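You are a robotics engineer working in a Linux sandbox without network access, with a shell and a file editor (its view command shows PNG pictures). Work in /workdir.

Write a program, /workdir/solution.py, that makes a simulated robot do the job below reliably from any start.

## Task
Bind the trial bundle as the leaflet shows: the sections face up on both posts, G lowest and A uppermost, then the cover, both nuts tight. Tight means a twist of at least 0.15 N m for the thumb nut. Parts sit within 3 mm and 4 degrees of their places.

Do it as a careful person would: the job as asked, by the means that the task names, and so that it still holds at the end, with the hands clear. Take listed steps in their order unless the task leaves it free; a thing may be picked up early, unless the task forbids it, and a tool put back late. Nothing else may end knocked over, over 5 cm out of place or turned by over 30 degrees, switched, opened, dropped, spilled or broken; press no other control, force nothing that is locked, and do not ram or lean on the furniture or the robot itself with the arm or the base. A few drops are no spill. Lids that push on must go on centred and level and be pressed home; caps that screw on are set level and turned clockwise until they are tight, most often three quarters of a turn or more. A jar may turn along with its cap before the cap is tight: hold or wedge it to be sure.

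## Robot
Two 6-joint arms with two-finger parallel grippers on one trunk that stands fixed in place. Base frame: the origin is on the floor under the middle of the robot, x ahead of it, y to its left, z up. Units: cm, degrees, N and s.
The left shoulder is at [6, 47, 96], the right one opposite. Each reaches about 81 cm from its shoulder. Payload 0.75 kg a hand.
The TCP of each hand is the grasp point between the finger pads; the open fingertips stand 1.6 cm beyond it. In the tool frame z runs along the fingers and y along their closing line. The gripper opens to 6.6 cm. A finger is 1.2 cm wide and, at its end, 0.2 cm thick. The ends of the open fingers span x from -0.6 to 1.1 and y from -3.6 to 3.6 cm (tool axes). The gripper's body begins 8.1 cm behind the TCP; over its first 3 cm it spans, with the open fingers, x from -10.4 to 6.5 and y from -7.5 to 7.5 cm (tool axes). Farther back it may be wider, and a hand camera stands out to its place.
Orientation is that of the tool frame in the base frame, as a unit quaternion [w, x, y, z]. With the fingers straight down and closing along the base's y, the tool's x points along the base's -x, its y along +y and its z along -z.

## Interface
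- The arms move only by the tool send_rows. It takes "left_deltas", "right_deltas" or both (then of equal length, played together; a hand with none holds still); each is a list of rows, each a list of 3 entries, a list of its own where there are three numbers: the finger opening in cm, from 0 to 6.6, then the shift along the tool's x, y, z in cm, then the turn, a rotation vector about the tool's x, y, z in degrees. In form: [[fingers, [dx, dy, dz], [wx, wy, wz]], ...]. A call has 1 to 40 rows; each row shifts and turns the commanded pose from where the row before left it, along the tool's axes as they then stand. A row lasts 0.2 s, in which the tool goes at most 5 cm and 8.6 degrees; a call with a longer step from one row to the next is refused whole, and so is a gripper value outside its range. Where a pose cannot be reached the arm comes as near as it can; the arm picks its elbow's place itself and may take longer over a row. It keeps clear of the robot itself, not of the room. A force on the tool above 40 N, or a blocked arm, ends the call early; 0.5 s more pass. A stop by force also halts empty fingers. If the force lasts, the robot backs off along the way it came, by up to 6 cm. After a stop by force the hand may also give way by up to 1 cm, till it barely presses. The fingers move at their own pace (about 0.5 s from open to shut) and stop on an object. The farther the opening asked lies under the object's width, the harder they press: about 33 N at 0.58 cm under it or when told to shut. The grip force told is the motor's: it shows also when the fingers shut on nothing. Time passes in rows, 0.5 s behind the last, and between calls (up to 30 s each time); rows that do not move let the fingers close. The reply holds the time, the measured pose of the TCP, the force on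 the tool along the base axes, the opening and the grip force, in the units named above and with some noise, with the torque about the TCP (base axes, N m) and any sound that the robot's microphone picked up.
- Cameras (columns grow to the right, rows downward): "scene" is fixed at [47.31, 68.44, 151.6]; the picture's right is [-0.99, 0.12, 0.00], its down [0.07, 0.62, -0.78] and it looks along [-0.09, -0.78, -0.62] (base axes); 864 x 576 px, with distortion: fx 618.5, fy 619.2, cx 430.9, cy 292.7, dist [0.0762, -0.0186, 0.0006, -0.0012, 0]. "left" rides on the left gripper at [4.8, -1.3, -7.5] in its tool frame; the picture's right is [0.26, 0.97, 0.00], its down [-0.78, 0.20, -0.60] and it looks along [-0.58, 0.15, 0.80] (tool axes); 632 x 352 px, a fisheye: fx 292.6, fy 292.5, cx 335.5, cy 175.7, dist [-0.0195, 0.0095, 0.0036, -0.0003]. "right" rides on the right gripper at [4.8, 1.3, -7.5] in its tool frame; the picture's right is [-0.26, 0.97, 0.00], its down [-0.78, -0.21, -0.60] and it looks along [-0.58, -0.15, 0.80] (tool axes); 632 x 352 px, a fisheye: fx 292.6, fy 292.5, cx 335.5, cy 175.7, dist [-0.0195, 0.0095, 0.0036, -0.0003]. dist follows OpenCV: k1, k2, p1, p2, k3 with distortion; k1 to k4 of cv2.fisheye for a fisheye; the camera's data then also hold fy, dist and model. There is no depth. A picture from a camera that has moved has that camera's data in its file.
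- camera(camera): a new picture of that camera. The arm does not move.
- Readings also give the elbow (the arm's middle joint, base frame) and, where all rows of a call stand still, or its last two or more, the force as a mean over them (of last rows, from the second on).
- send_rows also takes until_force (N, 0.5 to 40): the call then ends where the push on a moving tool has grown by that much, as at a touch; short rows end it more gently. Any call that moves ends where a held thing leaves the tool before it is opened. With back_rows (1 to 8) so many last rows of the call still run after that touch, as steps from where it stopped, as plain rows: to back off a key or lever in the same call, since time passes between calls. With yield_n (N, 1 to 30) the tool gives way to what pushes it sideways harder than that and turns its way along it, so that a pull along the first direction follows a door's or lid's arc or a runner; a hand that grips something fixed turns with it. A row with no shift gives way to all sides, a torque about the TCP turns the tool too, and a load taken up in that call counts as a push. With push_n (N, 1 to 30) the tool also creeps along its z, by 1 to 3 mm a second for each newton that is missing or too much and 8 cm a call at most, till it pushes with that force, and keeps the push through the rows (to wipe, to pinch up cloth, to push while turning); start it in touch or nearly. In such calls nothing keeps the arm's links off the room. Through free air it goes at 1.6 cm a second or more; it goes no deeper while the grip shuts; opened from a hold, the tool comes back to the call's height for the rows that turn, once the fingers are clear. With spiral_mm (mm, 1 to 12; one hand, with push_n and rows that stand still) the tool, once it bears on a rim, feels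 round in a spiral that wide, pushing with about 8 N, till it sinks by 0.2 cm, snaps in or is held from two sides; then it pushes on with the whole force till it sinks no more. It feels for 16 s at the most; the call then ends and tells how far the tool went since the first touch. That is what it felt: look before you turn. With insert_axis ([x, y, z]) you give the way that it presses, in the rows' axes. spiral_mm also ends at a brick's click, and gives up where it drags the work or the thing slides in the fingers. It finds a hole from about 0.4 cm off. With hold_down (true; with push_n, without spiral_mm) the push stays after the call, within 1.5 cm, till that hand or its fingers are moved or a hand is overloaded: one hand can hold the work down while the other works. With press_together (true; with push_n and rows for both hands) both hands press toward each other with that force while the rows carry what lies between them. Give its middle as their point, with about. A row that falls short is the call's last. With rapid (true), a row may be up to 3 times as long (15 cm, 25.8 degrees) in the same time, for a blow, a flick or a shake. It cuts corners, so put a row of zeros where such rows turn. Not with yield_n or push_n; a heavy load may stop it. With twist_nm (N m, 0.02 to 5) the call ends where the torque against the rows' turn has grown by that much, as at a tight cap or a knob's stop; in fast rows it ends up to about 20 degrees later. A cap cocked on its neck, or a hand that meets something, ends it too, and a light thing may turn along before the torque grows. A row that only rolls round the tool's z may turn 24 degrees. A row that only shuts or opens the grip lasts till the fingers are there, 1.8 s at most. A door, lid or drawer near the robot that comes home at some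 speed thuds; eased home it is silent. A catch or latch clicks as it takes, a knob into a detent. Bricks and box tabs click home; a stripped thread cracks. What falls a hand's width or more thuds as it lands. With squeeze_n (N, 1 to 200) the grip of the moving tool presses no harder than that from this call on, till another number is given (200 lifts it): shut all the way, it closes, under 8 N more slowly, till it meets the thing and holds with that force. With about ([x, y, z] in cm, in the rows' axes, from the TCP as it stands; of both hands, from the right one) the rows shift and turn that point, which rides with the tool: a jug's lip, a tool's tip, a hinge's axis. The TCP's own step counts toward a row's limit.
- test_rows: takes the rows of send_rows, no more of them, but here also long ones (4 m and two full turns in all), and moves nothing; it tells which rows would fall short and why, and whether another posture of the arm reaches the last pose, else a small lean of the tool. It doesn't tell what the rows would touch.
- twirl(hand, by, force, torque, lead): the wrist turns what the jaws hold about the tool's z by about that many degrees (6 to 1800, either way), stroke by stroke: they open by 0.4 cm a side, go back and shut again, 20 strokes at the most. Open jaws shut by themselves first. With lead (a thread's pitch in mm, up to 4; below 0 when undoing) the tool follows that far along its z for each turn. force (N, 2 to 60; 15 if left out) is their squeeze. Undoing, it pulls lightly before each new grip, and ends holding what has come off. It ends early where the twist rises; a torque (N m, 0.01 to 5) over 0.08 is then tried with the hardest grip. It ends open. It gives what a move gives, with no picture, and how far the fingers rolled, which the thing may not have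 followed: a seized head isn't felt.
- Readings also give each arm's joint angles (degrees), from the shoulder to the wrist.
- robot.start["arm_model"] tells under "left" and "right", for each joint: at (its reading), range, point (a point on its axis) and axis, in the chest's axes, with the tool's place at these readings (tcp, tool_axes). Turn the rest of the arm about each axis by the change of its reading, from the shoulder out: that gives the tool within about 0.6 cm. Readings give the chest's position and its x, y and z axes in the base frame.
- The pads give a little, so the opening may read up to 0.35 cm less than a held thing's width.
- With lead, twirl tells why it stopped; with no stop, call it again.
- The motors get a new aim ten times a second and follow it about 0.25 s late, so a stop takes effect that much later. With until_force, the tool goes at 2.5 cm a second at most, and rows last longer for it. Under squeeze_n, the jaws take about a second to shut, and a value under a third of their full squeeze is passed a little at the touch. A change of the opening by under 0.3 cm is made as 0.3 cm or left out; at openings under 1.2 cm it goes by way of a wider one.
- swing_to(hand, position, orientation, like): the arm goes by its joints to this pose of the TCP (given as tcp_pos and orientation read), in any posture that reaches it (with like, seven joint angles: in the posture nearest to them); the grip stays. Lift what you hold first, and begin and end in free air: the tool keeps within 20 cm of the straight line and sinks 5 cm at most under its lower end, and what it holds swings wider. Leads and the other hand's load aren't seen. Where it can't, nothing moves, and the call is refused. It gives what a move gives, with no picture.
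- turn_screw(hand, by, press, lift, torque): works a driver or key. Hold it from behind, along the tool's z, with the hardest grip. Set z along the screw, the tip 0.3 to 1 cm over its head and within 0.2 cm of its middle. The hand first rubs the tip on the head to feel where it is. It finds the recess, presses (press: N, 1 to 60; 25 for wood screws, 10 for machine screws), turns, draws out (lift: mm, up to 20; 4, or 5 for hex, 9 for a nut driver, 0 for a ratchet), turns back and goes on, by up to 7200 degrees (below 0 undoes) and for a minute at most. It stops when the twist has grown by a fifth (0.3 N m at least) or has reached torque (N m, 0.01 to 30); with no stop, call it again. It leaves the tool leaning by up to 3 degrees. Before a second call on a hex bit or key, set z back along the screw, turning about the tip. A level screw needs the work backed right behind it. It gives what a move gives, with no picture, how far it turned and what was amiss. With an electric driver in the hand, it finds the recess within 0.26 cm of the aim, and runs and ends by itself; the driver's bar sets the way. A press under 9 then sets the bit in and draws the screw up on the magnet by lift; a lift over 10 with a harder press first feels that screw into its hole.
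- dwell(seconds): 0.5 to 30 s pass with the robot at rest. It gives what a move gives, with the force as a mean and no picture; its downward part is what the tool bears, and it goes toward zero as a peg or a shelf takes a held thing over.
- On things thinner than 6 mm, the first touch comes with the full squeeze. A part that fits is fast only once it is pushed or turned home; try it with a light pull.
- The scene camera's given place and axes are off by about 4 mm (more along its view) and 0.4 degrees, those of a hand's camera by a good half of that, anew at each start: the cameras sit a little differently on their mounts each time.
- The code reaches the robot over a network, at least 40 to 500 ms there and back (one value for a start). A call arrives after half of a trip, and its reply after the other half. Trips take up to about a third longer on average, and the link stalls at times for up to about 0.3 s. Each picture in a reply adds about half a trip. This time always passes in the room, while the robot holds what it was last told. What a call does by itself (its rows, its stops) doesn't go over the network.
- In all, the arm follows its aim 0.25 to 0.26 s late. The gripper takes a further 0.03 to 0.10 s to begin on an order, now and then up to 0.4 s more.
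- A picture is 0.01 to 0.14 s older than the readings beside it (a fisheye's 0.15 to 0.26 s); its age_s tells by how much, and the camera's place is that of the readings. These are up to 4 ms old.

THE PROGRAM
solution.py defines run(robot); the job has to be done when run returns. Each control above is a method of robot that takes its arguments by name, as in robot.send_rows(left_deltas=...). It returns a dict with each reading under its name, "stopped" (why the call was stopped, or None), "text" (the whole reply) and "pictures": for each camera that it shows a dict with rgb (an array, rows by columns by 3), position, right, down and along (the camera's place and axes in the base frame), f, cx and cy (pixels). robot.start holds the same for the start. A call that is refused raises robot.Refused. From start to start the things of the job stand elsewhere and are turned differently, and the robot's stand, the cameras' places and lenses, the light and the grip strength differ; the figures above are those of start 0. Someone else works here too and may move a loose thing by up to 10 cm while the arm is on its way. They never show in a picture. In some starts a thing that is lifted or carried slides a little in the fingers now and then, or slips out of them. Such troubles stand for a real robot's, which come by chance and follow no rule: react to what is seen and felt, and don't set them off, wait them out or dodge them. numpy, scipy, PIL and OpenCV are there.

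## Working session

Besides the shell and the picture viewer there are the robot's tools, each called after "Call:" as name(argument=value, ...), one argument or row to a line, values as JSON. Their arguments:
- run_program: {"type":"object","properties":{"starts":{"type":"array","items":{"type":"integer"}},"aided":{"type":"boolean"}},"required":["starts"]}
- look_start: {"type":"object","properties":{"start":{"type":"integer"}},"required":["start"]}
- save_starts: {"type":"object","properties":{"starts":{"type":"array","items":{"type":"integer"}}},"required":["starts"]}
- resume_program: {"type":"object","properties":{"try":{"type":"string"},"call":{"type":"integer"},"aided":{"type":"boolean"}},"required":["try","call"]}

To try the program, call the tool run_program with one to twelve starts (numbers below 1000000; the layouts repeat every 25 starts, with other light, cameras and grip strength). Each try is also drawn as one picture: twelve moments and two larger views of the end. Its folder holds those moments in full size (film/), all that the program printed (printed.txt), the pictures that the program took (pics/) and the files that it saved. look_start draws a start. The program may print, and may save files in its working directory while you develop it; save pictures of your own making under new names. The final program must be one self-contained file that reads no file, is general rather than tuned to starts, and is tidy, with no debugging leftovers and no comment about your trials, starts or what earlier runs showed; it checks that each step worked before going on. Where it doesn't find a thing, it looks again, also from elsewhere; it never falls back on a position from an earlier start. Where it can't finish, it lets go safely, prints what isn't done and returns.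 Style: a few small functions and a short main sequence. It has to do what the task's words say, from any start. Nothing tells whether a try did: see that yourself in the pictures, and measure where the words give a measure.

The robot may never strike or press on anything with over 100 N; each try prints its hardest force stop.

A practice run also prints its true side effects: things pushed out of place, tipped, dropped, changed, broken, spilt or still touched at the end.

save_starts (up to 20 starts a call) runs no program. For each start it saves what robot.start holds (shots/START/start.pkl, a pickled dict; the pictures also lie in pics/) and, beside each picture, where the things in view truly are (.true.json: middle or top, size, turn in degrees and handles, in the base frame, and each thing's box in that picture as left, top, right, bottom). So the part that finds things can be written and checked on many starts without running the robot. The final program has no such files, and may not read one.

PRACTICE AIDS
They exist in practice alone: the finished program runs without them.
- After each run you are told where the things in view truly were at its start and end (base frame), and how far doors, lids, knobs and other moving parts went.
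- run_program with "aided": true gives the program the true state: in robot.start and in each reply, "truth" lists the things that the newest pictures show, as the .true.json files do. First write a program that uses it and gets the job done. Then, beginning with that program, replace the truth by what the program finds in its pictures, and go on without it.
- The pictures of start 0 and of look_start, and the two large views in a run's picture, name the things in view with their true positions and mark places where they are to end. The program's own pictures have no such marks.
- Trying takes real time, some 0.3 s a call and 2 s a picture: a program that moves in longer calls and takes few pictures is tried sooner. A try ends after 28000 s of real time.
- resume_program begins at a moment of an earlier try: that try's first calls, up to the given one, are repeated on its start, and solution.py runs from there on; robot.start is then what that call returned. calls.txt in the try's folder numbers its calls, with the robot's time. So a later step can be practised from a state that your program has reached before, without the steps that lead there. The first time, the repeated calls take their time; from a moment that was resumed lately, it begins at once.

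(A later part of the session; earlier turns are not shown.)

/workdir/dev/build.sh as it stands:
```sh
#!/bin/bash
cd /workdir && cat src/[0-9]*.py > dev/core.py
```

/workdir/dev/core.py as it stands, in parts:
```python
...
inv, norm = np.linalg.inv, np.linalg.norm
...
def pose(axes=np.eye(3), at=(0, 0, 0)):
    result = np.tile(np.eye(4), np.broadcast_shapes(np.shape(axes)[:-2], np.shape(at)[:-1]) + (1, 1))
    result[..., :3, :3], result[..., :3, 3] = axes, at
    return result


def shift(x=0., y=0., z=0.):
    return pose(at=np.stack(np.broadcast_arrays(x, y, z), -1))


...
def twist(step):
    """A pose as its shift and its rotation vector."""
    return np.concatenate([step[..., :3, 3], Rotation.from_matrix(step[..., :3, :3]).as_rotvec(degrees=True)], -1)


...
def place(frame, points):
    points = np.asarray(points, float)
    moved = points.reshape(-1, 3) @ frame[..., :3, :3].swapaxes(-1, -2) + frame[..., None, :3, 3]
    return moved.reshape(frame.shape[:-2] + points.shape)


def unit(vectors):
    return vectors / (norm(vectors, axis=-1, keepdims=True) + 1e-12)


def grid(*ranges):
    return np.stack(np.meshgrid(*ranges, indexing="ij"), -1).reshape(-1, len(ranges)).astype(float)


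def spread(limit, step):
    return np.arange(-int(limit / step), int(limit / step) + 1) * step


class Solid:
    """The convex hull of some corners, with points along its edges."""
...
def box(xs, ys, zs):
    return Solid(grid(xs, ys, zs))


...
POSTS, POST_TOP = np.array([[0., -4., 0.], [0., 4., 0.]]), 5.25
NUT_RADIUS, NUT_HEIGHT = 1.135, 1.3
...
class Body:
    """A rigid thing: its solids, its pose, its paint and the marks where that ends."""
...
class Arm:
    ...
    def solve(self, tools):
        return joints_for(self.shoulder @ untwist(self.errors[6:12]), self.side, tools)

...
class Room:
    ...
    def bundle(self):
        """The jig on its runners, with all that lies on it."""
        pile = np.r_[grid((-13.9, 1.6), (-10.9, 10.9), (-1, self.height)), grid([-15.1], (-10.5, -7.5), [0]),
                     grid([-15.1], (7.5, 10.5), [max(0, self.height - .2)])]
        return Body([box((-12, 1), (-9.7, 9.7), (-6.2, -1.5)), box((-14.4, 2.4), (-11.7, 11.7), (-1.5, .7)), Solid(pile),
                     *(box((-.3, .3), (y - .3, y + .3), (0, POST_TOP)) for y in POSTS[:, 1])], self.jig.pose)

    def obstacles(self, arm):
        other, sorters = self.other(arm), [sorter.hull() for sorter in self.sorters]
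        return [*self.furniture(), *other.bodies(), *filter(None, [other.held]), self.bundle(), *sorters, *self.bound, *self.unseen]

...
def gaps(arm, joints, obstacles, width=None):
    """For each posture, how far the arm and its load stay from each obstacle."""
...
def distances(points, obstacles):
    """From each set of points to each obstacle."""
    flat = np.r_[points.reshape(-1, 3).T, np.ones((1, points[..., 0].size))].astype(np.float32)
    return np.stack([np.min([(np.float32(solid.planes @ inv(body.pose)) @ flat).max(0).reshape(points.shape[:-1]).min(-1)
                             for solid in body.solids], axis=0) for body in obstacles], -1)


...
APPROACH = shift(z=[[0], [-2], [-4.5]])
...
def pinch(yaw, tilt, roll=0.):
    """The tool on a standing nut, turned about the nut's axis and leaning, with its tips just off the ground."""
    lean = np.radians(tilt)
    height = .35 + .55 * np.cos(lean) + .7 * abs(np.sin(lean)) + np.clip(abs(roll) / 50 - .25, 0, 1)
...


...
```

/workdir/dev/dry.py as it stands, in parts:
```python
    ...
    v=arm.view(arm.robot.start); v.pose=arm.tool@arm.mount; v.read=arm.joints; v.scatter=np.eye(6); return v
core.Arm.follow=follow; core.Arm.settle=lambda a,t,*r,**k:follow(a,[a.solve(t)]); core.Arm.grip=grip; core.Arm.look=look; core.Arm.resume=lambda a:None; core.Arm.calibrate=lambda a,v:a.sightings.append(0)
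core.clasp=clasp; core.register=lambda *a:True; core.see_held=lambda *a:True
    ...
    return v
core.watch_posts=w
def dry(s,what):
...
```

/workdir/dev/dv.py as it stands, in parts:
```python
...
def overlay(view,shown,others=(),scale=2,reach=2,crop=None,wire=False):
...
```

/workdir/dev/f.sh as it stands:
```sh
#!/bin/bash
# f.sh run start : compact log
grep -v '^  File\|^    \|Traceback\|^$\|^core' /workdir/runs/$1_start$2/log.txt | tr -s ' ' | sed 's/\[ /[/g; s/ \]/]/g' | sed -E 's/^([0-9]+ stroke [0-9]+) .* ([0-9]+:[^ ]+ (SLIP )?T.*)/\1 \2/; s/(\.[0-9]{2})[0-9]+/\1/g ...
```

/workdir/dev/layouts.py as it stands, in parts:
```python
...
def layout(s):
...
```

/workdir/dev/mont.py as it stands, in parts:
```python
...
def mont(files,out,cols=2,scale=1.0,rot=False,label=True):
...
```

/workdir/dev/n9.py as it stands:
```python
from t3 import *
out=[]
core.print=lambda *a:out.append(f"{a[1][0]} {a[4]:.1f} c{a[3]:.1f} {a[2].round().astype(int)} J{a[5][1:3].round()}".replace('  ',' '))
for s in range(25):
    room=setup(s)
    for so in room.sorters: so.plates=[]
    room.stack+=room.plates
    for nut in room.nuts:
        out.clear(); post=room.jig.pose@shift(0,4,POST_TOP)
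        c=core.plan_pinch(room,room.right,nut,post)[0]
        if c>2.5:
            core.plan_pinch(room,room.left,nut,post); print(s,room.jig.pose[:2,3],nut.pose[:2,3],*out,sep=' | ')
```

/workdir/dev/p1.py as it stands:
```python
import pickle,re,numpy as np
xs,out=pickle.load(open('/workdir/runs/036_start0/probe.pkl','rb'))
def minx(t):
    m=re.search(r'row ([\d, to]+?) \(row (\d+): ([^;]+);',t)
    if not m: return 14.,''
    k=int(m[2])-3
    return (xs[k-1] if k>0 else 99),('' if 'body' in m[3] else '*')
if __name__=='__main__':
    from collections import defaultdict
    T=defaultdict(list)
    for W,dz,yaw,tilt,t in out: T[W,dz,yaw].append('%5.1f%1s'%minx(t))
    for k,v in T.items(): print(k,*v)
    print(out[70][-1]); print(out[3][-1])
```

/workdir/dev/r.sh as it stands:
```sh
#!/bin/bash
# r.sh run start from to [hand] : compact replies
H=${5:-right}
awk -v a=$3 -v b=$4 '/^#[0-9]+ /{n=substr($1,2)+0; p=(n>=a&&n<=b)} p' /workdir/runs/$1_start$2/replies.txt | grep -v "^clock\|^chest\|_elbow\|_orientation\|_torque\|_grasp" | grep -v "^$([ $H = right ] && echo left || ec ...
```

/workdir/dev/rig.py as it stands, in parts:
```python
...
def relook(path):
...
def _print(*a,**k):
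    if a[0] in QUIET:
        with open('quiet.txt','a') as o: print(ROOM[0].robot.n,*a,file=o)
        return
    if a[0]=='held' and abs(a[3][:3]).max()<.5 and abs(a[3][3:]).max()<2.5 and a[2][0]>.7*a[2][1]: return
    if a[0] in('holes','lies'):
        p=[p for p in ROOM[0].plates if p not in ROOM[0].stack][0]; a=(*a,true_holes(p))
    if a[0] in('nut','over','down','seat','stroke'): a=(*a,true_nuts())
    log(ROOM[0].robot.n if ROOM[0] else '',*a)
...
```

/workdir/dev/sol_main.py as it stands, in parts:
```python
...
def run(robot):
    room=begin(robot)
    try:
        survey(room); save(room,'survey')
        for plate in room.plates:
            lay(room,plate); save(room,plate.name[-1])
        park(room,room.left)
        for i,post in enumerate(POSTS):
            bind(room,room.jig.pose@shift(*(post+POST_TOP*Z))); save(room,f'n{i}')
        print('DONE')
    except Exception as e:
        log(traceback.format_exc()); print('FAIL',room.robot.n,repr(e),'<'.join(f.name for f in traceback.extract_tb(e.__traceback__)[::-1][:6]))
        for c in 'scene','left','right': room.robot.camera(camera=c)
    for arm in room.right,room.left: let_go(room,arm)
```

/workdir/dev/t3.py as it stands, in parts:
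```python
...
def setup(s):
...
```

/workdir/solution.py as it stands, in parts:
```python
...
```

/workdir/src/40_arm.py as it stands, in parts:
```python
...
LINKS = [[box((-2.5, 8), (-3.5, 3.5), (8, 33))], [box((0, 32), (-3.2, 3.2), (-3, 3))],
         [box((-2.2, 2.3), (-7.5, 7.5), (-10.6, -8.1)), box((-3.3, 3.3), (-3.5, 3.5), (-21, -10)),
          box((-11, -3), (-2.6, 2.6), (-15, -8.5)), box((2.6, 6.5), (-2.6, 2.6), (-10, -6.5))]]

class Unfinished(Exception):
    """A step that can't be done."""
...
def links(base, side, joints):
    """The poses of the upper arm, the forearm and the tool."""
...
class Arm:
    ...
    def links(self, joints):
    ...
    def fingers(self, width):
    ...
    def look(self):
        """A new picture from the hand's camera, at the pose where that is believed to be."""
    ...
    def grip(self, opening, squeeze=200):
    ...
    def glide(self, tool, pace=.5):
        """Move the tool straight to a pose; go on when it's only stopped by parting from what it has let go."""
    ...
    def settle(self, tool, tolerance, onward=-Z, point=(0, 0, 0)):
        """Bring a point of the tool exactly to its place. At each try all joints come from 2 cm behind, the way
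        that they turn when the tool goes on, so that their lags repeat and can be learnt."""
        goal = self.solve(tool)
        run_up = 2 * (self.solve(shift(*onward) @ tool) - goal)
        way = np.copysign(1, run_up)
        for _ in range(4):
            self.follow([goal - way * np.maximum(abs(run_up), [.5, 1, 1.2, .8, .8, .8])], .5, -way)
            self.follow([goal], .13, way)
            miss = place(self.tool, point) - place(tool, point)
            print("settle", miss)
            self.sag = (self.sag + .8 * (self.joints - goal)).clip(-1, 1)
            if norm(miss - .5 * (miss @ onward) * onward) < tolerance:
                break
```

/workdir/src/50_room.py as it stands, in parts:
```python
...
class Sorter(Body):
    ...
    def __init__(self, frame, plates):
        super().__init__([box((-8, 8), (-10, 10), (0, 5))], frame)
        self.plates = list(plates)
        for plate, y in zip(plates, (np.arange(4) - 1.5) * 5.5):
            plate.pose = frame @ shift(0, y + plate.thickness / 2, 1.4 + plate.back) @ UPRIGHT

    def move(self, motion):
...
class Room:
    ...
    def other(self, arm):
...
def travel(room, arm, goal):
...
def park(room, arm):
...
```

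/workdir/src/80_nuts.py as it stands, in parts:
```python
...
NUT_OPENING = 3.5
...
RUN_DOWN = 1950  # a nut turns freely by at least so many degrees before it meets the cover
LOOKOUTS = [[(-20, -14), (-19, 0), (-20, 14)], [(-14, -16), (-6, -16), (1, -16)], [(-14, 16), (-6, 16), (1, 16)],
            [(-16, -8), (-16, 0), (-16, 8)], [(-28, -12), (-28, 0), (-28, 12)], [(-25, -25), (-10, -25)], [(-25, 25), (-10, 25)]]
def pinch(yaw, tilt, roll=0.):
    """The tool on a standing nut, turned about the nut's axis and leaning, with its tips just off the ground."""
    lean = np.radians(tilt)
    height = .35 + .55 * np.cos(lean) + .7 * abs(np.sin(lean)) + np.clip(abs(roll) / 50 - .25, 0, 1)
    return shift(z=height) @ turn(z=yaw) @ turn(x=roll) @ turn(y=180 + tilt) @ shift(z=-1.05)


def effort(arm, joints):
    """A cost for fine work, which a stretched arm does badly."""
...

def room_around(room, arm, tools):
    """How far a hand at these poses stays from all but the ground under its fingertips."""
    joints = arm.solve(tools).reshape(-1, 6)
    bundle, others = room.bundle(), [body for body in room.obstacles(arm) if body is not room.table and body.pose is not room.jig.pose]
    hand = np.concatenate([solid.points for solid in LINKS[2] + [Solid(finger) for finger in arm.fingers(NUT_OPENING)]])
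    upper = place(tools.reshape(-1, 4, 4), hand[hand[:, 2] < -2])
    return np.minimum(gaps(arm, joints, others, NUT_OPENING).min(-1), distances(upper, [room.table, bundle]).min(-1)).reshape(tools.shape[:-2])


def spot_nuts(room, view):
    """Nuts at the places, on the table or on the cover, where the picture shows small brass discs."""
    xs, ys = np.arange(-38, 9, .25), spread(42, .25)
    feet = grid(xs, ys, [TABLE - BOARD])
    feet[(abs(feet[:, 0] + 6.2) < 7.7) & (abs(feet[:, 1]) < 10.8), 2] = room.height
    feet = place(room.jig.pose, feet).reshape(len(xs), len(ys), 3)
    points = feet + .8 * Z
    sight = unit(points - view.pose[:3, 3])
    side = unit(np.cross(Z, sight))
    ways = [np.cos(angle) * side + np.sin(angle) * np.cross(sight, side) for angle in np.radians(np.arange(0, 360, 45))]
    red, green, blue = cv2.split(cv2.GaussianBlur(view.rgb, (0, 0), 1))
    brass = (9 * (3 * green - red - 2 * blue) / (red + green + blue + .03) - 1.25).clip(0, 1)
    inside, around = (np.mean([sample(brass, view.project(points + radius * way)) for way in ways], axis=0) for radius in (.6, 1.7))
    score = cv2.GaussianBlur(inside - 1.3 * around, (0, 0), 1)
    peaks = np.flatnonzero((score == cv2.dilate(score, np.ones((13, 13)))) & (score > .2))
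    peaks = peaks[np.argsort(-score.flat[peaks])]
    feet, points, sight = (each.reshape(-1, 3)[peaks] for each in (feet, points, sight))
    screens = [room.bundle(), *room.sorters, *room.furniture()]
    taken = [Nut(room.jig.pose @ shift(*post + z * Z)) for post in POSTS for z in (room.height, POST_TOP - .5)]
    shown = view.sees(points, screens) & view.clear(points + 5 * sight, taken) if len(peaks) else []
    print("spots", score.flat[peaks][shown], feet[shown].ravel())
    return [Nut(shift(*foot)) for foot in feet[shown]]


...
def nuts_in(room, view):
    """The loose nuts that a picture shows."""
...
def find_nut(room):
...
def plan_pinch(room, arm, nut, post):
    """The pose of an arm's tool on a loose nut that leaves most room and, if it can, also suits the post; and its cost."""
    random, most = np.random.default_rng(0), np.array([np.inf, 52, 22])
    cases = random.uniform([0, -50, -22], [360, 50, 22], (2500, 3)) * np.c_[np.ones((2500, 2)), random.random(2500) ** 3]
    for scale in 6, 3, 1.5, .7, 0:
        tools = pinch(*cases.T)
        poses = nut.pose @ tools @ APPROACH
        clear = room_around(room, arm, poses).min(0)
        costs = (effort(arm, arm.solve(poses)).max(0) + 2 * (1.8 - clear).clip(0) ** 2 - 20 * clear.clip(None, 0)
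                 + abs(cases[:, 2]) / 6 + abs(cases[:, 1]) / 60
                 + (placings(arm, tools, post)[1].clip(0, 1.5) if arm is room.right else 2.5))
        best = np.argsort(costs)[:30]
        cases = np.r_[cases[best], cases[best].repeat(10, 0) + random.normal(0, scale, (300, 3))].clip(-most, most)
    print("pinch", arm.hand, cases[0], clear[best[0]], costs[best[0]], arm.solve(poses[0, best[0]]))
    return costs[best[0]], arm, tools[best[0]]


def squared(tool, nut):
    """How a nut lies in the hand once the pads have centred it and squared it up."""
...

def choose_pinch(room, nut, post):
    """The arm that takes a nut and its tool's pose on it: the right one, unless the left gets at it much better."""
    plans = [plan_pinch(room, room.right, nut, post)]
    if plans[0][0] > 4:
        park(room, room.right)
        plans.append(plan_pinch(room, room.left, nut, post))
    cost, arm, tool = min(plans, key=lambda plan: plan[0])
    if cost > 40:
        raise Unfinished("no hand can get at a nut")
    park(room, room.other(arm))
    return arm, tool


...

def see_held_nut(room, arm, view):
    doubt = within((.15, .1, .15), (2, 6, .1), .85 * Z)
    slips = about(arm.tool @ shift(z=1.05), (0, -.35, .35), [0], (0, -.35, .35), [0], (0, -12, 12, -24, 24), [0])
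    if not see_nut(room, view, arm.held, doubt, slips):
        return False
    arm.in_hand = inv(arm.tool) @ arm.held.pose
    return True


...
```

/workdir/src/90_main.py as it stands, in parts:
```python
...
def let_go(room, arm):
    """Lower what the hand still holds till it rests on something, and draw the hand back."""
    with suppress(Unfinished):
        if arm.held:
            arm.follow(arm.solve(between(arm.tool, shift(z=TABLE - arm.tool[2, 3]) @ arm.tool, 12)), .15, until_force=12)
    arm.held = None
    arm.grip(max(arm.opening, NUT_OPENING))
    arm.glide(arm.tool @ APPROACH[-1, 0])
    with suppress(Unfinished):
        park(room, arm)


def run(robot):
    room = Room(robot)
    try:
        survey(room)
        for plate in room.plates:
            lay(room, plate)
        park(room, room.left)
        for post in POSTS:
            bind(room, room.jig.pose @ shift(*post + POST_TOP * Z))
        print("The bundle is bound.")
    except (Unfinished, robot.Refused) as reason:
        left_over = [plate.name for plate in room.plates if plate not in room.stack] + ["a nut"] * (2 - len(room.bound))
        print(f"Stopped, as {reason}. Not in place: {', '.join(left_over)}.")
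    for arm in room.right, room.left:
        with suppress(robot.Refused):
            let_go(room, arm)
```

```bash
cd /workdir/dev && cat > p2.py <<'EOF'
from t3 import *
from p1 import xs,out,minx
from collections import defaultdict
room=setup(0); arm=room.right
core.LINKS[2][2]=box((-10.4,-3),(-2.6,2.6),(-15,-9.3))
core.LINKS[2][3]=Solid(np.r_[grid((2.6,5.3),(-2.4,2.4),[-7]),grid((2.6,6.5),(-2.4,2.4),(-9.3,-10.6))])
stand=Body([box((-40,18.3),(-90,90),(78,84.2))])
T=defaultdict(list)
for W,dz,yaw,tilt,t in out:
    x,f=minx(t)
    if f or not W: continue
    j=arm.solve(shift(x+.2,-8,74+dz)@pinch(yaw,tilt))
    T[dz,yaw].append('%5.1f'%gaps(arm,j,[stand],3.5)[0,0] if x<36 else '    -')
for k,v in T.items(): print(k,*v)
EOF
python p2.py
```

```text
(0, -30)  -2.2  -0.8  -0.9   0.0   0.3
(0, -15)  -2.2  -0.8  -0.8   0.0   0.5
(0, 0)  -1.6  -0.6   0.1   0.0   0.0
(0, 15)  -1.8  -0.8  -0.3   0.0   0.5
(0, 30)  -1.7  -0.8  -0.4   0.0
(0, 45)  -0.5  -0.9  -0.1   0.1
(0, 60)  -0.4  -0.9  -0.1   0.1
(0, 75)  -0.5  -0.5  -0.1  -0.2  -0.2
(0, 90)  -0.1  -0.1  -0.1  -0.1  -0.1
(0, 105)  -0.1  -0.2  -0.1  -0.5  -0.0
(0, 120)   0.0   0.1  -0.1  -0.8  -0.3
(0, 135)   0.0   0.3  -0.1  -0.4  -0.5
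(0, 150)   0.6   0.3  -0.1  -0.4     -
(0, 165)   0.2   0.6  -0.1  -0.1     -
(0, 180)  -0.2  -0.1   0.2     -     -
(0, 195)   0.2   0.6  -0.1  -0.1     -
(0, 210)   0.1   0.3  -0.1   0.1     -
(0, 225)   0.3  -0.1  -0.4  -0.5
(-1, 0)  -0.6   0.1  -0.1
(-1, 45)  -0.6  -1.0  -0.7
(-1, 90)  -0.1  -0.1  -0.1
(-1, 135)  -0.7  -1.0  -0.1
(-1, 180)   0.0   0.1     -
(-1, 225)  -0.7  -0.5  -0.1
(1.5, 0)   0.7   0.2   0.0
(1.5, 45)   0.1   0.5   0.1
(1.5, 90)   0.6   0.1   0.1
(1.5, 135)   0.3   0.8  -0.3
(1.5, 180)  -0.2   0.5  -0.3
(1.5, 225)   0.3   0.8  -0.3
```

```bash
cd /workdir && python - <<'EOF'
p='src/40_arm.py'; s=open(p).read()
s=s.replace('''          box((-11, -3), (-2.6, 2.6), (-15, -8.5)), box((2.6, 6.5), (-2.6, 2.6), (-10, -6.5))]]''','''          box((-10.6, -3), (-2.6, 2.6), (-15, -9.2)),
          Solid(np.r_[grid((2.6, 5.4), (-2.4, 2.4), [-6.9]), grid((2.6, 6.5), (-2.4, 2.4), (-9.2, -10.6))])]]''')
open(p,'w').write(s)
p='src/80_nuts.py'; s=open(p).read()
a=s.index('def room_around('); b=s.index('def spot_nuts')
s=s[:a]+'''def room_around(room, arm, tools):
    """How far a hand at these poses stays from all but the ground under its fingertips, and how far it is read
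    to stay from the zone round the stand that the controller keeps it out of."""
    joints = arm.solve(tools).reshape(-1, 6)
    others = [body for body in room.obstacles(arm) if body is not room.table and body.pose is not room.jig.pose]
    hand = np.concatenate([solid.points for solid in LINKS[2] + [Solid(finger) for finger in arm.fingers(NUT_OPENING)]])
    upper = place(tools.reshape(-1, 4, 4), hand[hand[:, 2] < -2])
    read = place(links(arm.shoulder, arm.side, joints - arm.errors[:6])[2], hand)
    clear = np.c_[gaps(arm, joints, others, NUT_OPENING), distances(upper, [room.table, room.bundle()]), distances(read, [KEPT_OUT])]
    return clear.min(-1).reshape(tools.shape[:-2])


'''+s[b:]
s=s.replace('''LOOKOUTS =''','''KEPT_OUT = Body([box((-40, 18.6), (-90, 90), (78, 84.2))])
LOOKOUTS =''')
open(p,'w').write(s)
EOF
dev/build.sh; cd dev; python n9.py; python -c "
from layouts import layout
print(layout(9))"; ls ../runs/029_start9/pics/*scene.png | tail -2; python - <<'EOF'
import cv2,glob
from rig import *
ims=[]
for n in 493,497:
    try: room,arm,v,truth=relook(f'runs/029_start9/look{n}.pkl')
    except Exception as e: print(e); continue
    ims.append(overlay(v,[],scale=1.2,wire=[room.bundle(),*room.sorters]))
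print(sorted(glob.glob('/workdir/runs/029_start9/look4[89]*')))
mont(ims,'/workdir/view/a.png',2)
EOF
```

```text
3 | [ 54.7 -15. ] | [45.  -0.3] | r 5.5 c1.2 [267 -4 22] J[63. 45.] | l 3.0 c1.8 [283 -19  0] J[56. 60.]
9 | [ 59.7 -20. ] | [57.7 -2.6] | r 15.8 c-0.1 [ 35 -28 -17] J[69. 36.] | l 34.8 c-0.8 [316 -38  0] J[69. 38.]
11 | [ 59.7 -20. ] | [43.7 -7.2] | r 3.3 c0.9 [ 31 -52  0] J[ 42. 109.] | l 8.0 c0.7 [ 98 20 -13] J[63. 47.]
12 | [ 44.7 -15. ] | [18.3 -4.2] | r 7.6 c-0.0 [180 -28 -1] J[44. 86.] | l 9.7 c0.3 [195 -44 12] J[54. 75.]
18 | [ 54.7 -15. ] | [45.1  0.8] | r 6.2 c0.7 [297 -9 16] J[63. 44.] | l 4.1 c1.1 [291 -8  0] J[62. 46.]
20 | [ 44.7 -15. ] | [ 23.7 -11.1] | r 2.7 c0.7 [181  1  0] J[ 31. 109.] | l 7.8 c0.5 [181  0  7] J[63. 43.]
{'nuts': [(57.7, -2.6), (34.7, -23.2)], 'plates': {'G': (47.9, 8.9, -179.0), 'F': (40.8, -41.9, -7.0), 'E': (47.8, 19.9, -179.0), 'D': (39.5, -52.8, -7.0), 'C': (48.0, 3.4, -179.0), 'B': (40.2, -47.4, -7.0), 'A': (47.8, 14.4, -179.0), 'V': (38.9, -58.3, -7.0)}, 'jig': (53.5, -20.0)}
../runs/029_start9/pics/008_scene.png
../runs/029_start9/pics/738_scene.png
[Errno 2] No such file or directory: '/workdir/runs/029_start9/look493.pkl'
['/workdir/runs/029_start9/look482.pkl', '/workdir/runs/029_start9/look497.pkl']
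```

Call:
look_start(
  start=9,
)

```text
clock: 0.0
left_tcp_pos: [36.93, 19.63, 104.04]
left_orientation: [-0.004, 0.001, 1.0, 0.003]
left_wrist_force: [0.4, -0.1, 0.6]
left_torque: [-0.01, -0.02, 0.02]
left_gripper_width: 6.6
left_grasp_force: 0.0
left_joint angles: [41.5, 10.9, 0.0, 79.7, 0.1, 90.1, 41.3]
left_elbow: [14.61, 39.4, 124.29]
right_tcp_pos: [33.72, -10.87, 104.68]
right_orientation: [-0.004, 0.0, 1.0, -0.005]
right_wrist_force: [-0.4, 0.1, -1.0]
right_torque: [-0.06, -0.01, -0.01]
right_gripper_width: 6.6
right_grasp_force: 0.1
right_joint angles: [52.5, 20.1, 0.0, 65.0, 0.0, 95.6, 52.4]
right_elbow: [15.69, -34.41, 122.1]
chest position: [0.0, -0.01, 96.01]
chest axes: [[1.0, 0.0, 0.0], [0.0, 1.0, 0.0], [0.0, 0.0, 1.0]]
pictures: runs/037_start9/pics/000_scene.png, runs/037_start9/pics/000_right.png, runs/037_start9/pics/000_left.png
```

View /workdir/view/a.png

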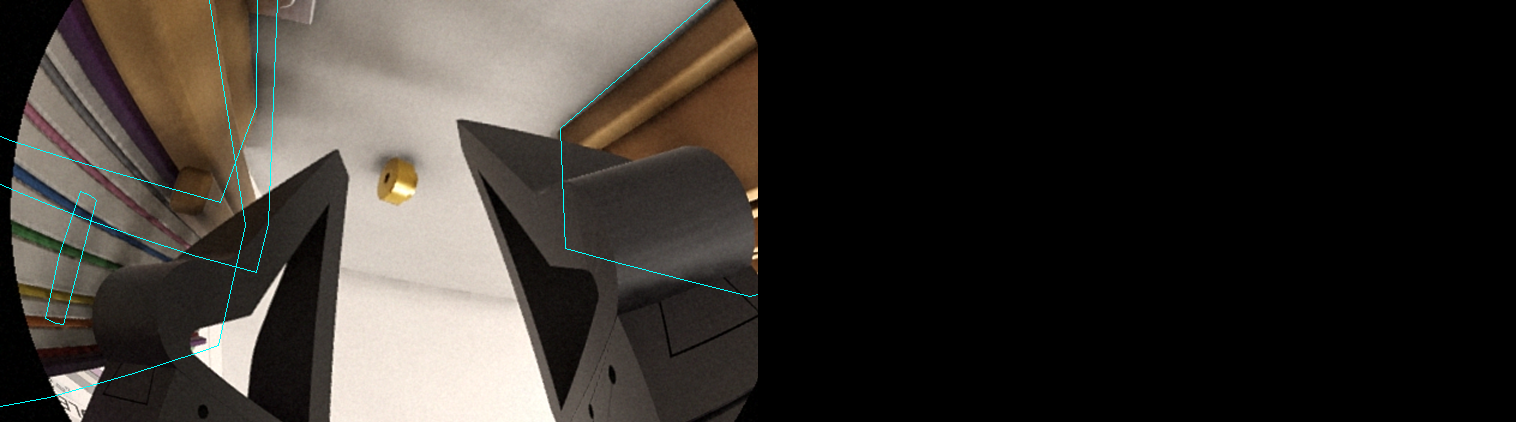

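```bash
cd /workdir && dev/f.sh 029 9 130 | sed -n '/== r at/,$p' | grep -v "^[0-9]* stroke" | head -12; grep -A3 "^49[89] \|^50[0-9] " runs/029_start9/quiet.txt | head -4; dev/r.sh 029 9 495 510 right 150
```

```text
== r at call 466 cpu 55
471 spots [] []
474 spots [] []
477 spots [0.95 0.47] [56.11 -2.54 74. 33.55 -22.51 74.]
477 nut 0 [54 54] [56.08 -2.45 73.97] [0. -0. 1.] 
477 nut 1 [45 54] [33.7 -22.8 74.] [0. 0. 1.] 
477 pinch right [28.98 -32.17 -19.88] -0.20 18.45 [48.59 69.72 37.17 -34.92 51.76 30.7]
478 pinch left [341.81 -40.76 -10.08] -1.35 53.38 [46.62 68.91 41.22 -21.91 31.24 47.02]
482 spots [0.95] [55.86 -2.79 74.]
482 nut 8 [44 54] [56.08 -2.68 73.92] [0. -0. 1.] 
491 grip 0.0 [-0.07 0.43 -0.31 -0.25 -0.24 0.21]
493 pinch right [31.45 -30.36 -16.48] -0.44 23.85 [47.06 68.01 39.62 -29.35 49.31 25.97]
507 settle [ 0.17 -0.73 -0.3 ]
509 settle [ 0.08 -0.17 -0.11]
511 settle [-0.04 -0.05 -0.01]
519 settle [-0.13  0.06 -0.42]

#495 follow<travel  {deltas: 23} p: [55.16 -4.65 78.63] F: [-7.8 -8.1 2.7] w: 3.5 J: [47.3 58.8 0.0 52.8 -30.2 47.6 32.5] right joints allow a turn ab
#496 look<look<pick_nut dwell {seconds: 0.5} p: [55.19 -4.62 78.58] F: [-7.0 -9.0 2.2] mean force: [-7.61 -8.14 2.72] w: 3.5 J: [47.3 58.9 0.0 52.7 -3
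#497 look<look<pick_nut camera {camera: right} taken 
#498 grip<find_nut  {deltas: 2 squeeze_n: 200} p: [54.5 -3.65 78.38] F: [0.5 13.6 2.5] w: 6.5 J: [48.2 59.0 0.0 52.9 -30.0 46.7 32.7] right joints all
#499 follow<travel  {deltas: 16} p: [33.13 -16.69 86.62] F: [3.6 7.3 -3.3] w: 6.6 J: [63.5 43.5 0.0 76.4 -33.3 102.0 -5.6] right joints allow a turn a
#500 look<look<find_nut dwell {seconds: 0.5} p: [33.1 -16.74 86.62] F: [4.1 7.9 -3.3] mean force: [4.6 7.89 -3.54] w: 6.6 J: [63.5 43.5 0.0 76.5 -33.3
#501 look<look<find_nut camera {camera: right} taken 
#502 follow<travel  {deltas: 17} p: [35.95 -24.54 80.52] F: [6.0 4.0 -3.6] w: 6.6 J: [32.2 23.2 0.0 111.3 11.5 50.1 -114.4] right joints allow a turn 
#503 grip<pick_nut  {deltas: 2 squeeze_n: 200} p: [36.31 -25.05 80.52] F: [1.2 1.0 -0.2] w: 3.5 J: [31.4 23.1 0.0 111.4 11.2 49.9 -114.2] right joints
#504 look<look<pick_nut dwell {seconds: 0.5} p: [36.31 -25.05 80.52] F: [1.2 1.6 0.8] mean force: [1.18 1.07 0.18] w: 3.5 J: [31.4 23.1 0.0 111.4 11.2
#505 look<look<pick_nut camera {camera: right} taken 
#506 follow<settle  {deltas: 2} p: [36.87 -24.06 79.72] F: [-4.7 -3.0 3.2] w: 3.5 J: [32.1 24.2 0.0 111.4 12.1 46.1 -114.7] right joints allow a turn 
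#507 follow<settle  {deltas: 9} p: [35.12 -24.27 75.9] F: [1.2 -0.7 2.9] w: 3.5 J: [33.2 29.1 0.0 113.1 13.1 42.4 -115.6] right joints allow a turn ab
#508 follow<settle  {deltas: 2} p: [36.21 -23.57 78.76] F: [-0.9 1.0 -4.6] w: 3.5 J: [33.1 25.5 0.0 111.8 12.8 45.1 -115.2] right joints allow a turn 
#509 follow<settle  {deltas: 7} p: [35.03 -23.71 76.09] F: [0.9 0.4 3.8] w: 3.5 J: [33.9 28.8 0.0 113.2 13.7 42.0 -116.0] right joints allow a turn ab
#510 follow<settle  {deltas: 2} p: [36.07 -23.3 78.7] F: [-1.6 -0.8 -5.6] w: 3.5 J: [33.5 25.9 0.0 111.1 12.8 45.8 -115.5] right joints allow a turn a
```

```bash
cd /workdir/dev; python - <<'EOF'
from rig import *
ims=[]
for run,n in ('029_start9',471),('029_start9',474),('029_start9',477),('029_start9',500+1):
    room,arm,v,truth=relook(f'runs/{run}/look{n}.pkl'); ims.append(overlay(v,[],scale=1,wire=room.sorters,gamma=.8))
mont(ims,'/workdir/view/a.png',2)
im=cv2.imread('/workdir/runs/029_start9/pics/738_scene.png'); cv2.imwrite('/workdir/view/b.png',im)
print([t for t in truth if 'sorter' in t['name']])
EOF
```

```text
[{'name': 'paper sorter', 'centre': [47.9, 12.0, 76.5], 'size': [20.0, 16.0, 5.0], 'yaw': -89.0, 'tilt': 0, 'foot_top_z': [74.0, 79.0]}, {'name': 'paper sorter', 'centre': [39.8, -50.1, 76.5], 'size': [20.0, 16.0, 5.0], 'yaw': -97.0, 'tilt': 0, 'foot_top_z': [74.0, 79.0]}]
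```

View /workdir/view/a.png

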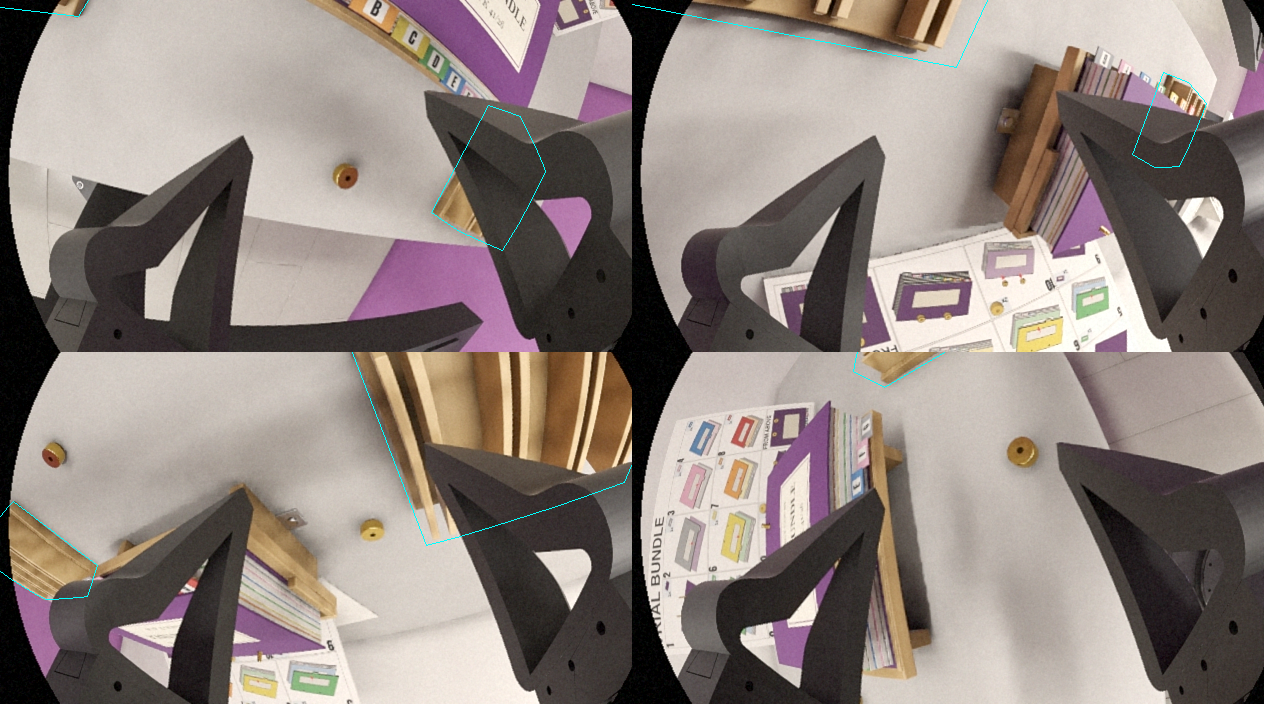

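```bash
cd /workdir && python - <<'EOF'
p='src/80_nuts.py'; s=open(p).read()
s=s.replace("height = .35 + .55 * np.cos(lean) + .7 * abs(np.sin(lean)) + np.clip(abs(roll) / 50 - .25, 0, 1)","height = .35 + .55 * np.cos(lean) + .7 * abs(np.sin(lean))")
s=s.replace('''np.array([np.inf, 52, 22])
    cases = random.uniform([0, -50, -22], [360, 50, 22], (2500, 3))''','''np.array([np.inf, 52, 10])
    cases = random.uniform([0, -50, -10], [360, 50, 10], (2500, 3))''')
a=s.index('def choose_pinch('); b=s.index('def see_held_nut')
s=s[:a]+'''def slide(room, sorter, way):
    """Take an empty sorter by the walls of a middle slot and slide it along the table."""
    arm = room.left if sorter.pose[1, 3] > room.jig.pose[1, 3] else room.right
    slot, yaw, tilt = grid((-2.75, 2.75), (0, 180), spread(30, 10)).T
    tools = sorter.pose @ shift(0, slot, 3.2) @ pinch(yaw, tilt)
    tool = tools[np.argmin(effort(arm, arm.solve(np.array([tools, shift(*way) @ tools]))).sum(0) + abs(tilt) / 60)]
    park(room, room.other(arm))
    travel(room, arm, arm.solve(tool @ APPROACH[-1, 0]))
    arm.grip(4.4)
    arm.settle(tool, .4, tool[:3, 2])
    arm.grip(0, 15)
    print("slide", arm.width, way)
    if arm.width > 1:
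        arm.glide(shift(*way + .2 * Z) @ tool, .3)
        sorter.move(shift(*way))
        sorter.aside = sorter.aside + way
    arm.grip(4.4)
    arm.glide(arm.tool @ APPROACH[-1, 0])
    park(room, arm)


def choose_pinch(room, nut, post):
    """The arm that takes a nut and its tool's pose on it: the right one, unless the left gets at it much better.
    A sorter that is in the way of both is slid aside."""
    for _ in range(3):
        plans = [plan_pinch(room, room.right, nut, post)]
        if plans[0][0] > 4:
            park(room, room.right)
            plans.append(plan_pinch(room, room.left, nut, post))
        cost, arm, tool = min(plans, key=lambda plan: plan[0])
        near = [sorter for sorter in room.sorters if distances(nut.pose[None, :3, 3], [sorter]) < 8 and not sorter.aside.any()]
        if cost < 8 or not near:
            break
        slide(room, near[0], 7 * unit((near[0].pose - nut.pose)[:3, 3] * [1, 1, 0]))
    if cost > 40:
        raise Unfinished("no hand can get at a nut")
    park(room, room.other(arm))
    return arm, tool


def pick_nut(room, nut, post):
    """Take a nut up, from its last known place if there is one; give the arm and the pose of its tool on the nut."""
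    for attempt in range(8):
        nut = nut or find_nut(room)
        (arm, tool), aimed = choose_pinch(room, nut, post), nut.pose[:3, 3]
        travel(room, arm, arm.solve(nut.pose @ tool @ APPROACH[-1, 0]))
        arm.grip(NUT_OPENING)
        nut = min(nuts_in(room, arm.look()), key=lambda seen: norm(seen.pose[:3, 3] - aimed), default=None)
        if not nut or norm(nut.pose[:3, 3] - aimed) > 1.5:
            continue
        nut.pose = shift(*nut.pose[:3, 3])
        if arm.settle(nut.pose @ tool, .2, (nut.pose @ tool)[:3, 2]) < .35 + .1 * attempt:
            arm.grip(0)
        print("grip", arm.width, twist(inv(nut.pose @ tool) @ arm.tool))
        if abs(arm.width - 2 * NUT_RADIUS) < .4:
            arm.held, arm.in_hand = nut, squared(arm.tool, nut)
        else:
            arm.grip(NUT_OPENING)
        with suppress(Dropped):
            arm.glide(shift(z=.5) @ arm.tool @ APPROACH[-1, 0], .4)
        if arm.held:
            return arm, tool
    raise Unfinished("a nut can't be taken up")


'''+s[b:]
open(p,'w').write(s)
p='src/40_arm.py'; s=open(p).read()
s=s.replace('''that they turn when the tool goes on, so that their lags repeat and can be learnt."""''','''that they turn when the tool goes on, so that their lags repeat and can be learnt. Give the last miss."""''')
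s=s.replace('''            if norm(miss - .5 * (miss @ onward) * onward) < tolerance:
                break
''','''            if norm(miss - .5 * (miss @ onward) * onward) < tolerance:
                break
        return norm(miss)


''').rstrip('\n')+'\n\n\n'
open(p,'w').write(s)
p='src/50_room.py'; s=open(p).read()
s=s.replace("        self.plates = list(plates)\n","        self.plates, self.aside = list(plates), np.zeros(3)\n")
open(p,'w').write(s)
p='src/90_main.py'; s=open(p).read()
s=s.replace('''.15, until_force=12)
''','''.15, until_force=12)
            arm.glide(shift(z=1.5) @ arm.tool)
''')
s=s.replace('''        print("The bundle''','''        for sorter in room.sorters:
            if sorter.aside.any():
                slide(room, sorter, -sorter.aside)
        print("The bundle''')
open(p,'w').write(s)
p='dev/sol_main.py'; s=open(p).read()
s=s.replace("""        print('DONE')""","""        for sorter in room.sorters:
            if sorter.aside.any(): slide(room, sorter, -sorter.aside)
        print('DONE')""")
open(p,'w').write(s)
EOF
dev/build.sh; cd dev; python n9.py; cat > n11.py <<'EOF'
from t3 import *
room=setup(9); core.print=print
for so in room.sorters: so.plates=[]
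room.stack+=room.plates; nut=room.nuts[0]; post=room.jig.pose@shift(0,4,POST_TOP); so=room.sorters[0]; p0=so.pose
for d in 5,7,9:
    so.pose=shift(*d*unit((p0-nut.pose)[:3,3]*[1,1,0]))@p0; core.plan_pinch(room,room.left,nut,post)
for d in 5,7:
    so.pose=shift(0,d)@p0; core.plan_pinch(room,room.left,nut,post)
EOF
python n11.py; sed -i 's/core.watch_posts=w/core.watch_posts=w; core.press_down=lambda *a:LOG.append("press")/' dry.py; sed -i 's/core.Arm.settle=lambda a,t,\*r,\*\*k:follow(a,\[a.solve(t)\])/core.Arm.settle=lambda a,t,*r,**k:follow(a,[a.solve(t)])*0/' dry.py; (python dry.py 'range(0,25,2)' > /tmp/d0 & python dry.py 'range(1,25,2)' > /tmp/d1; wait); cat /tmp/d0 /tmp/d1 | sed -E 's/\| \[[-0-9. ]+\] [0-9]+ ?//g' | cut -c1-200
```

```text
3 | [ 54.7 -15. ] | [45.  -0.3] | r 6.3 c0.8 [281 -5 10] J[67. 36.] | l 3.0 c1.9 [281 -19  0] J[56. 59.]
9 | [ 59.7 -20. ] | [57.7 -2.6] | r 37.6 c-1.0 [183 47  4] J[69. 44.] | l 34.7 c-0.8 [314 -38  2] J[69. 38.]
11 | [ 59.7 -20. ] | [43.7 -7.2] | r 3.3 c0.9 [ 31 -52  0] J[ 42. 109.] | l 8.0 c0.7 [ 98 20 -10] J[64. 44.]
12 | [ 44.7 -15. ] | [18.3 -4.2] | r 7.9 c-0.0 [180 -28  3] J[46. 83.] | l 10.1 c-0.0 [180 -28  0] J[59. 56.]
18 | [ 54.7 -15. ] | [45.1  0.8] | r 8.8 c0.4 [276  0 10] J[67. 35.] | l 4.1 c1.1 [291 -8  0] J[61. 47.]
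20 | [ 44.7 -15. ] | [ 23.7 -11.1] | r 2.6 c0.7 [180  1  0] J[ 31. 109.] | l 8.0 c0.5 [182  0  7] J[63. 43.]
pinch left [338.12 -45.15  -0.04] 1.051796 5.93298817462925 [ 49.31  69.2   42.33 -37.51  32.4   53.08]
pinch left [333.78 -46.99  -0.1 ] 1.5154624 4.481455959983871 [ 48.46  67.02  47.89 -39.58  25.63  52.34]
pinch left [327.23 -45.74  -0.  ] 1.8734283 4.238836238117576 [ 46.72  65.94  49.46 -27.45  21.99  35.55]
pinch left [334.08 -43.     0.06] 1.348475 5.175974609195222 [ 48.18  68.79  42.06 -29.45  31.8   42.26]
pinch left [322.97 -41.89   0.08] 1.5127926 4.5275242130666875 [ 45.48  67.    45.22 -12.72  26.78  17.65]
0 | 26s travel 7082 
2 | 23s travel 6925 
4 | 20s travel 6424 
6 | 18s travel 5985 | margin 1.5 route<travel<watch_posts<w 
8 | 24s travel 6980 
10 | 21s travel 7090 
12 | 26s travel 7316 
14 | 23s travel 7339 
16 | 22s travel 6605 
18 | 27s travel 7358 
20 | 29s travel 7335 
22 | 26s travel 7259 
24 | 22s travel 7267 
1 | 21s travel 6339 | margin 1.5 route<travel<watch_posts<w 
3 | 25s travel 7170 
5 | 23s travel 6635 | margin 1.5 route<travel<watch_posts<w 
7 | 22s travel 6551 
9 | 23s travel 6687 
11 | 22s travel 6826 
13 | 25s travel 7469 
15 | 25s travel 6962 
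17 | 25s travel 7347 
19 | 24s travel 6702 
21 | 24s travel 6985 
23 | 27s travel 6873 
```

```bash
cd /workdir && sed -i 's/slide(room, near\[0\], 7 \*/slide(room, near[0], 8 */' src/80_nuts.py && dev/build.sh && cp dev/sol_main.py solution.py && sed -i "s/if a\[0\]=='held' and/if a[0]=='held' and a[4]==1 and/" dev/rig.py
```

```text
(no output)
```

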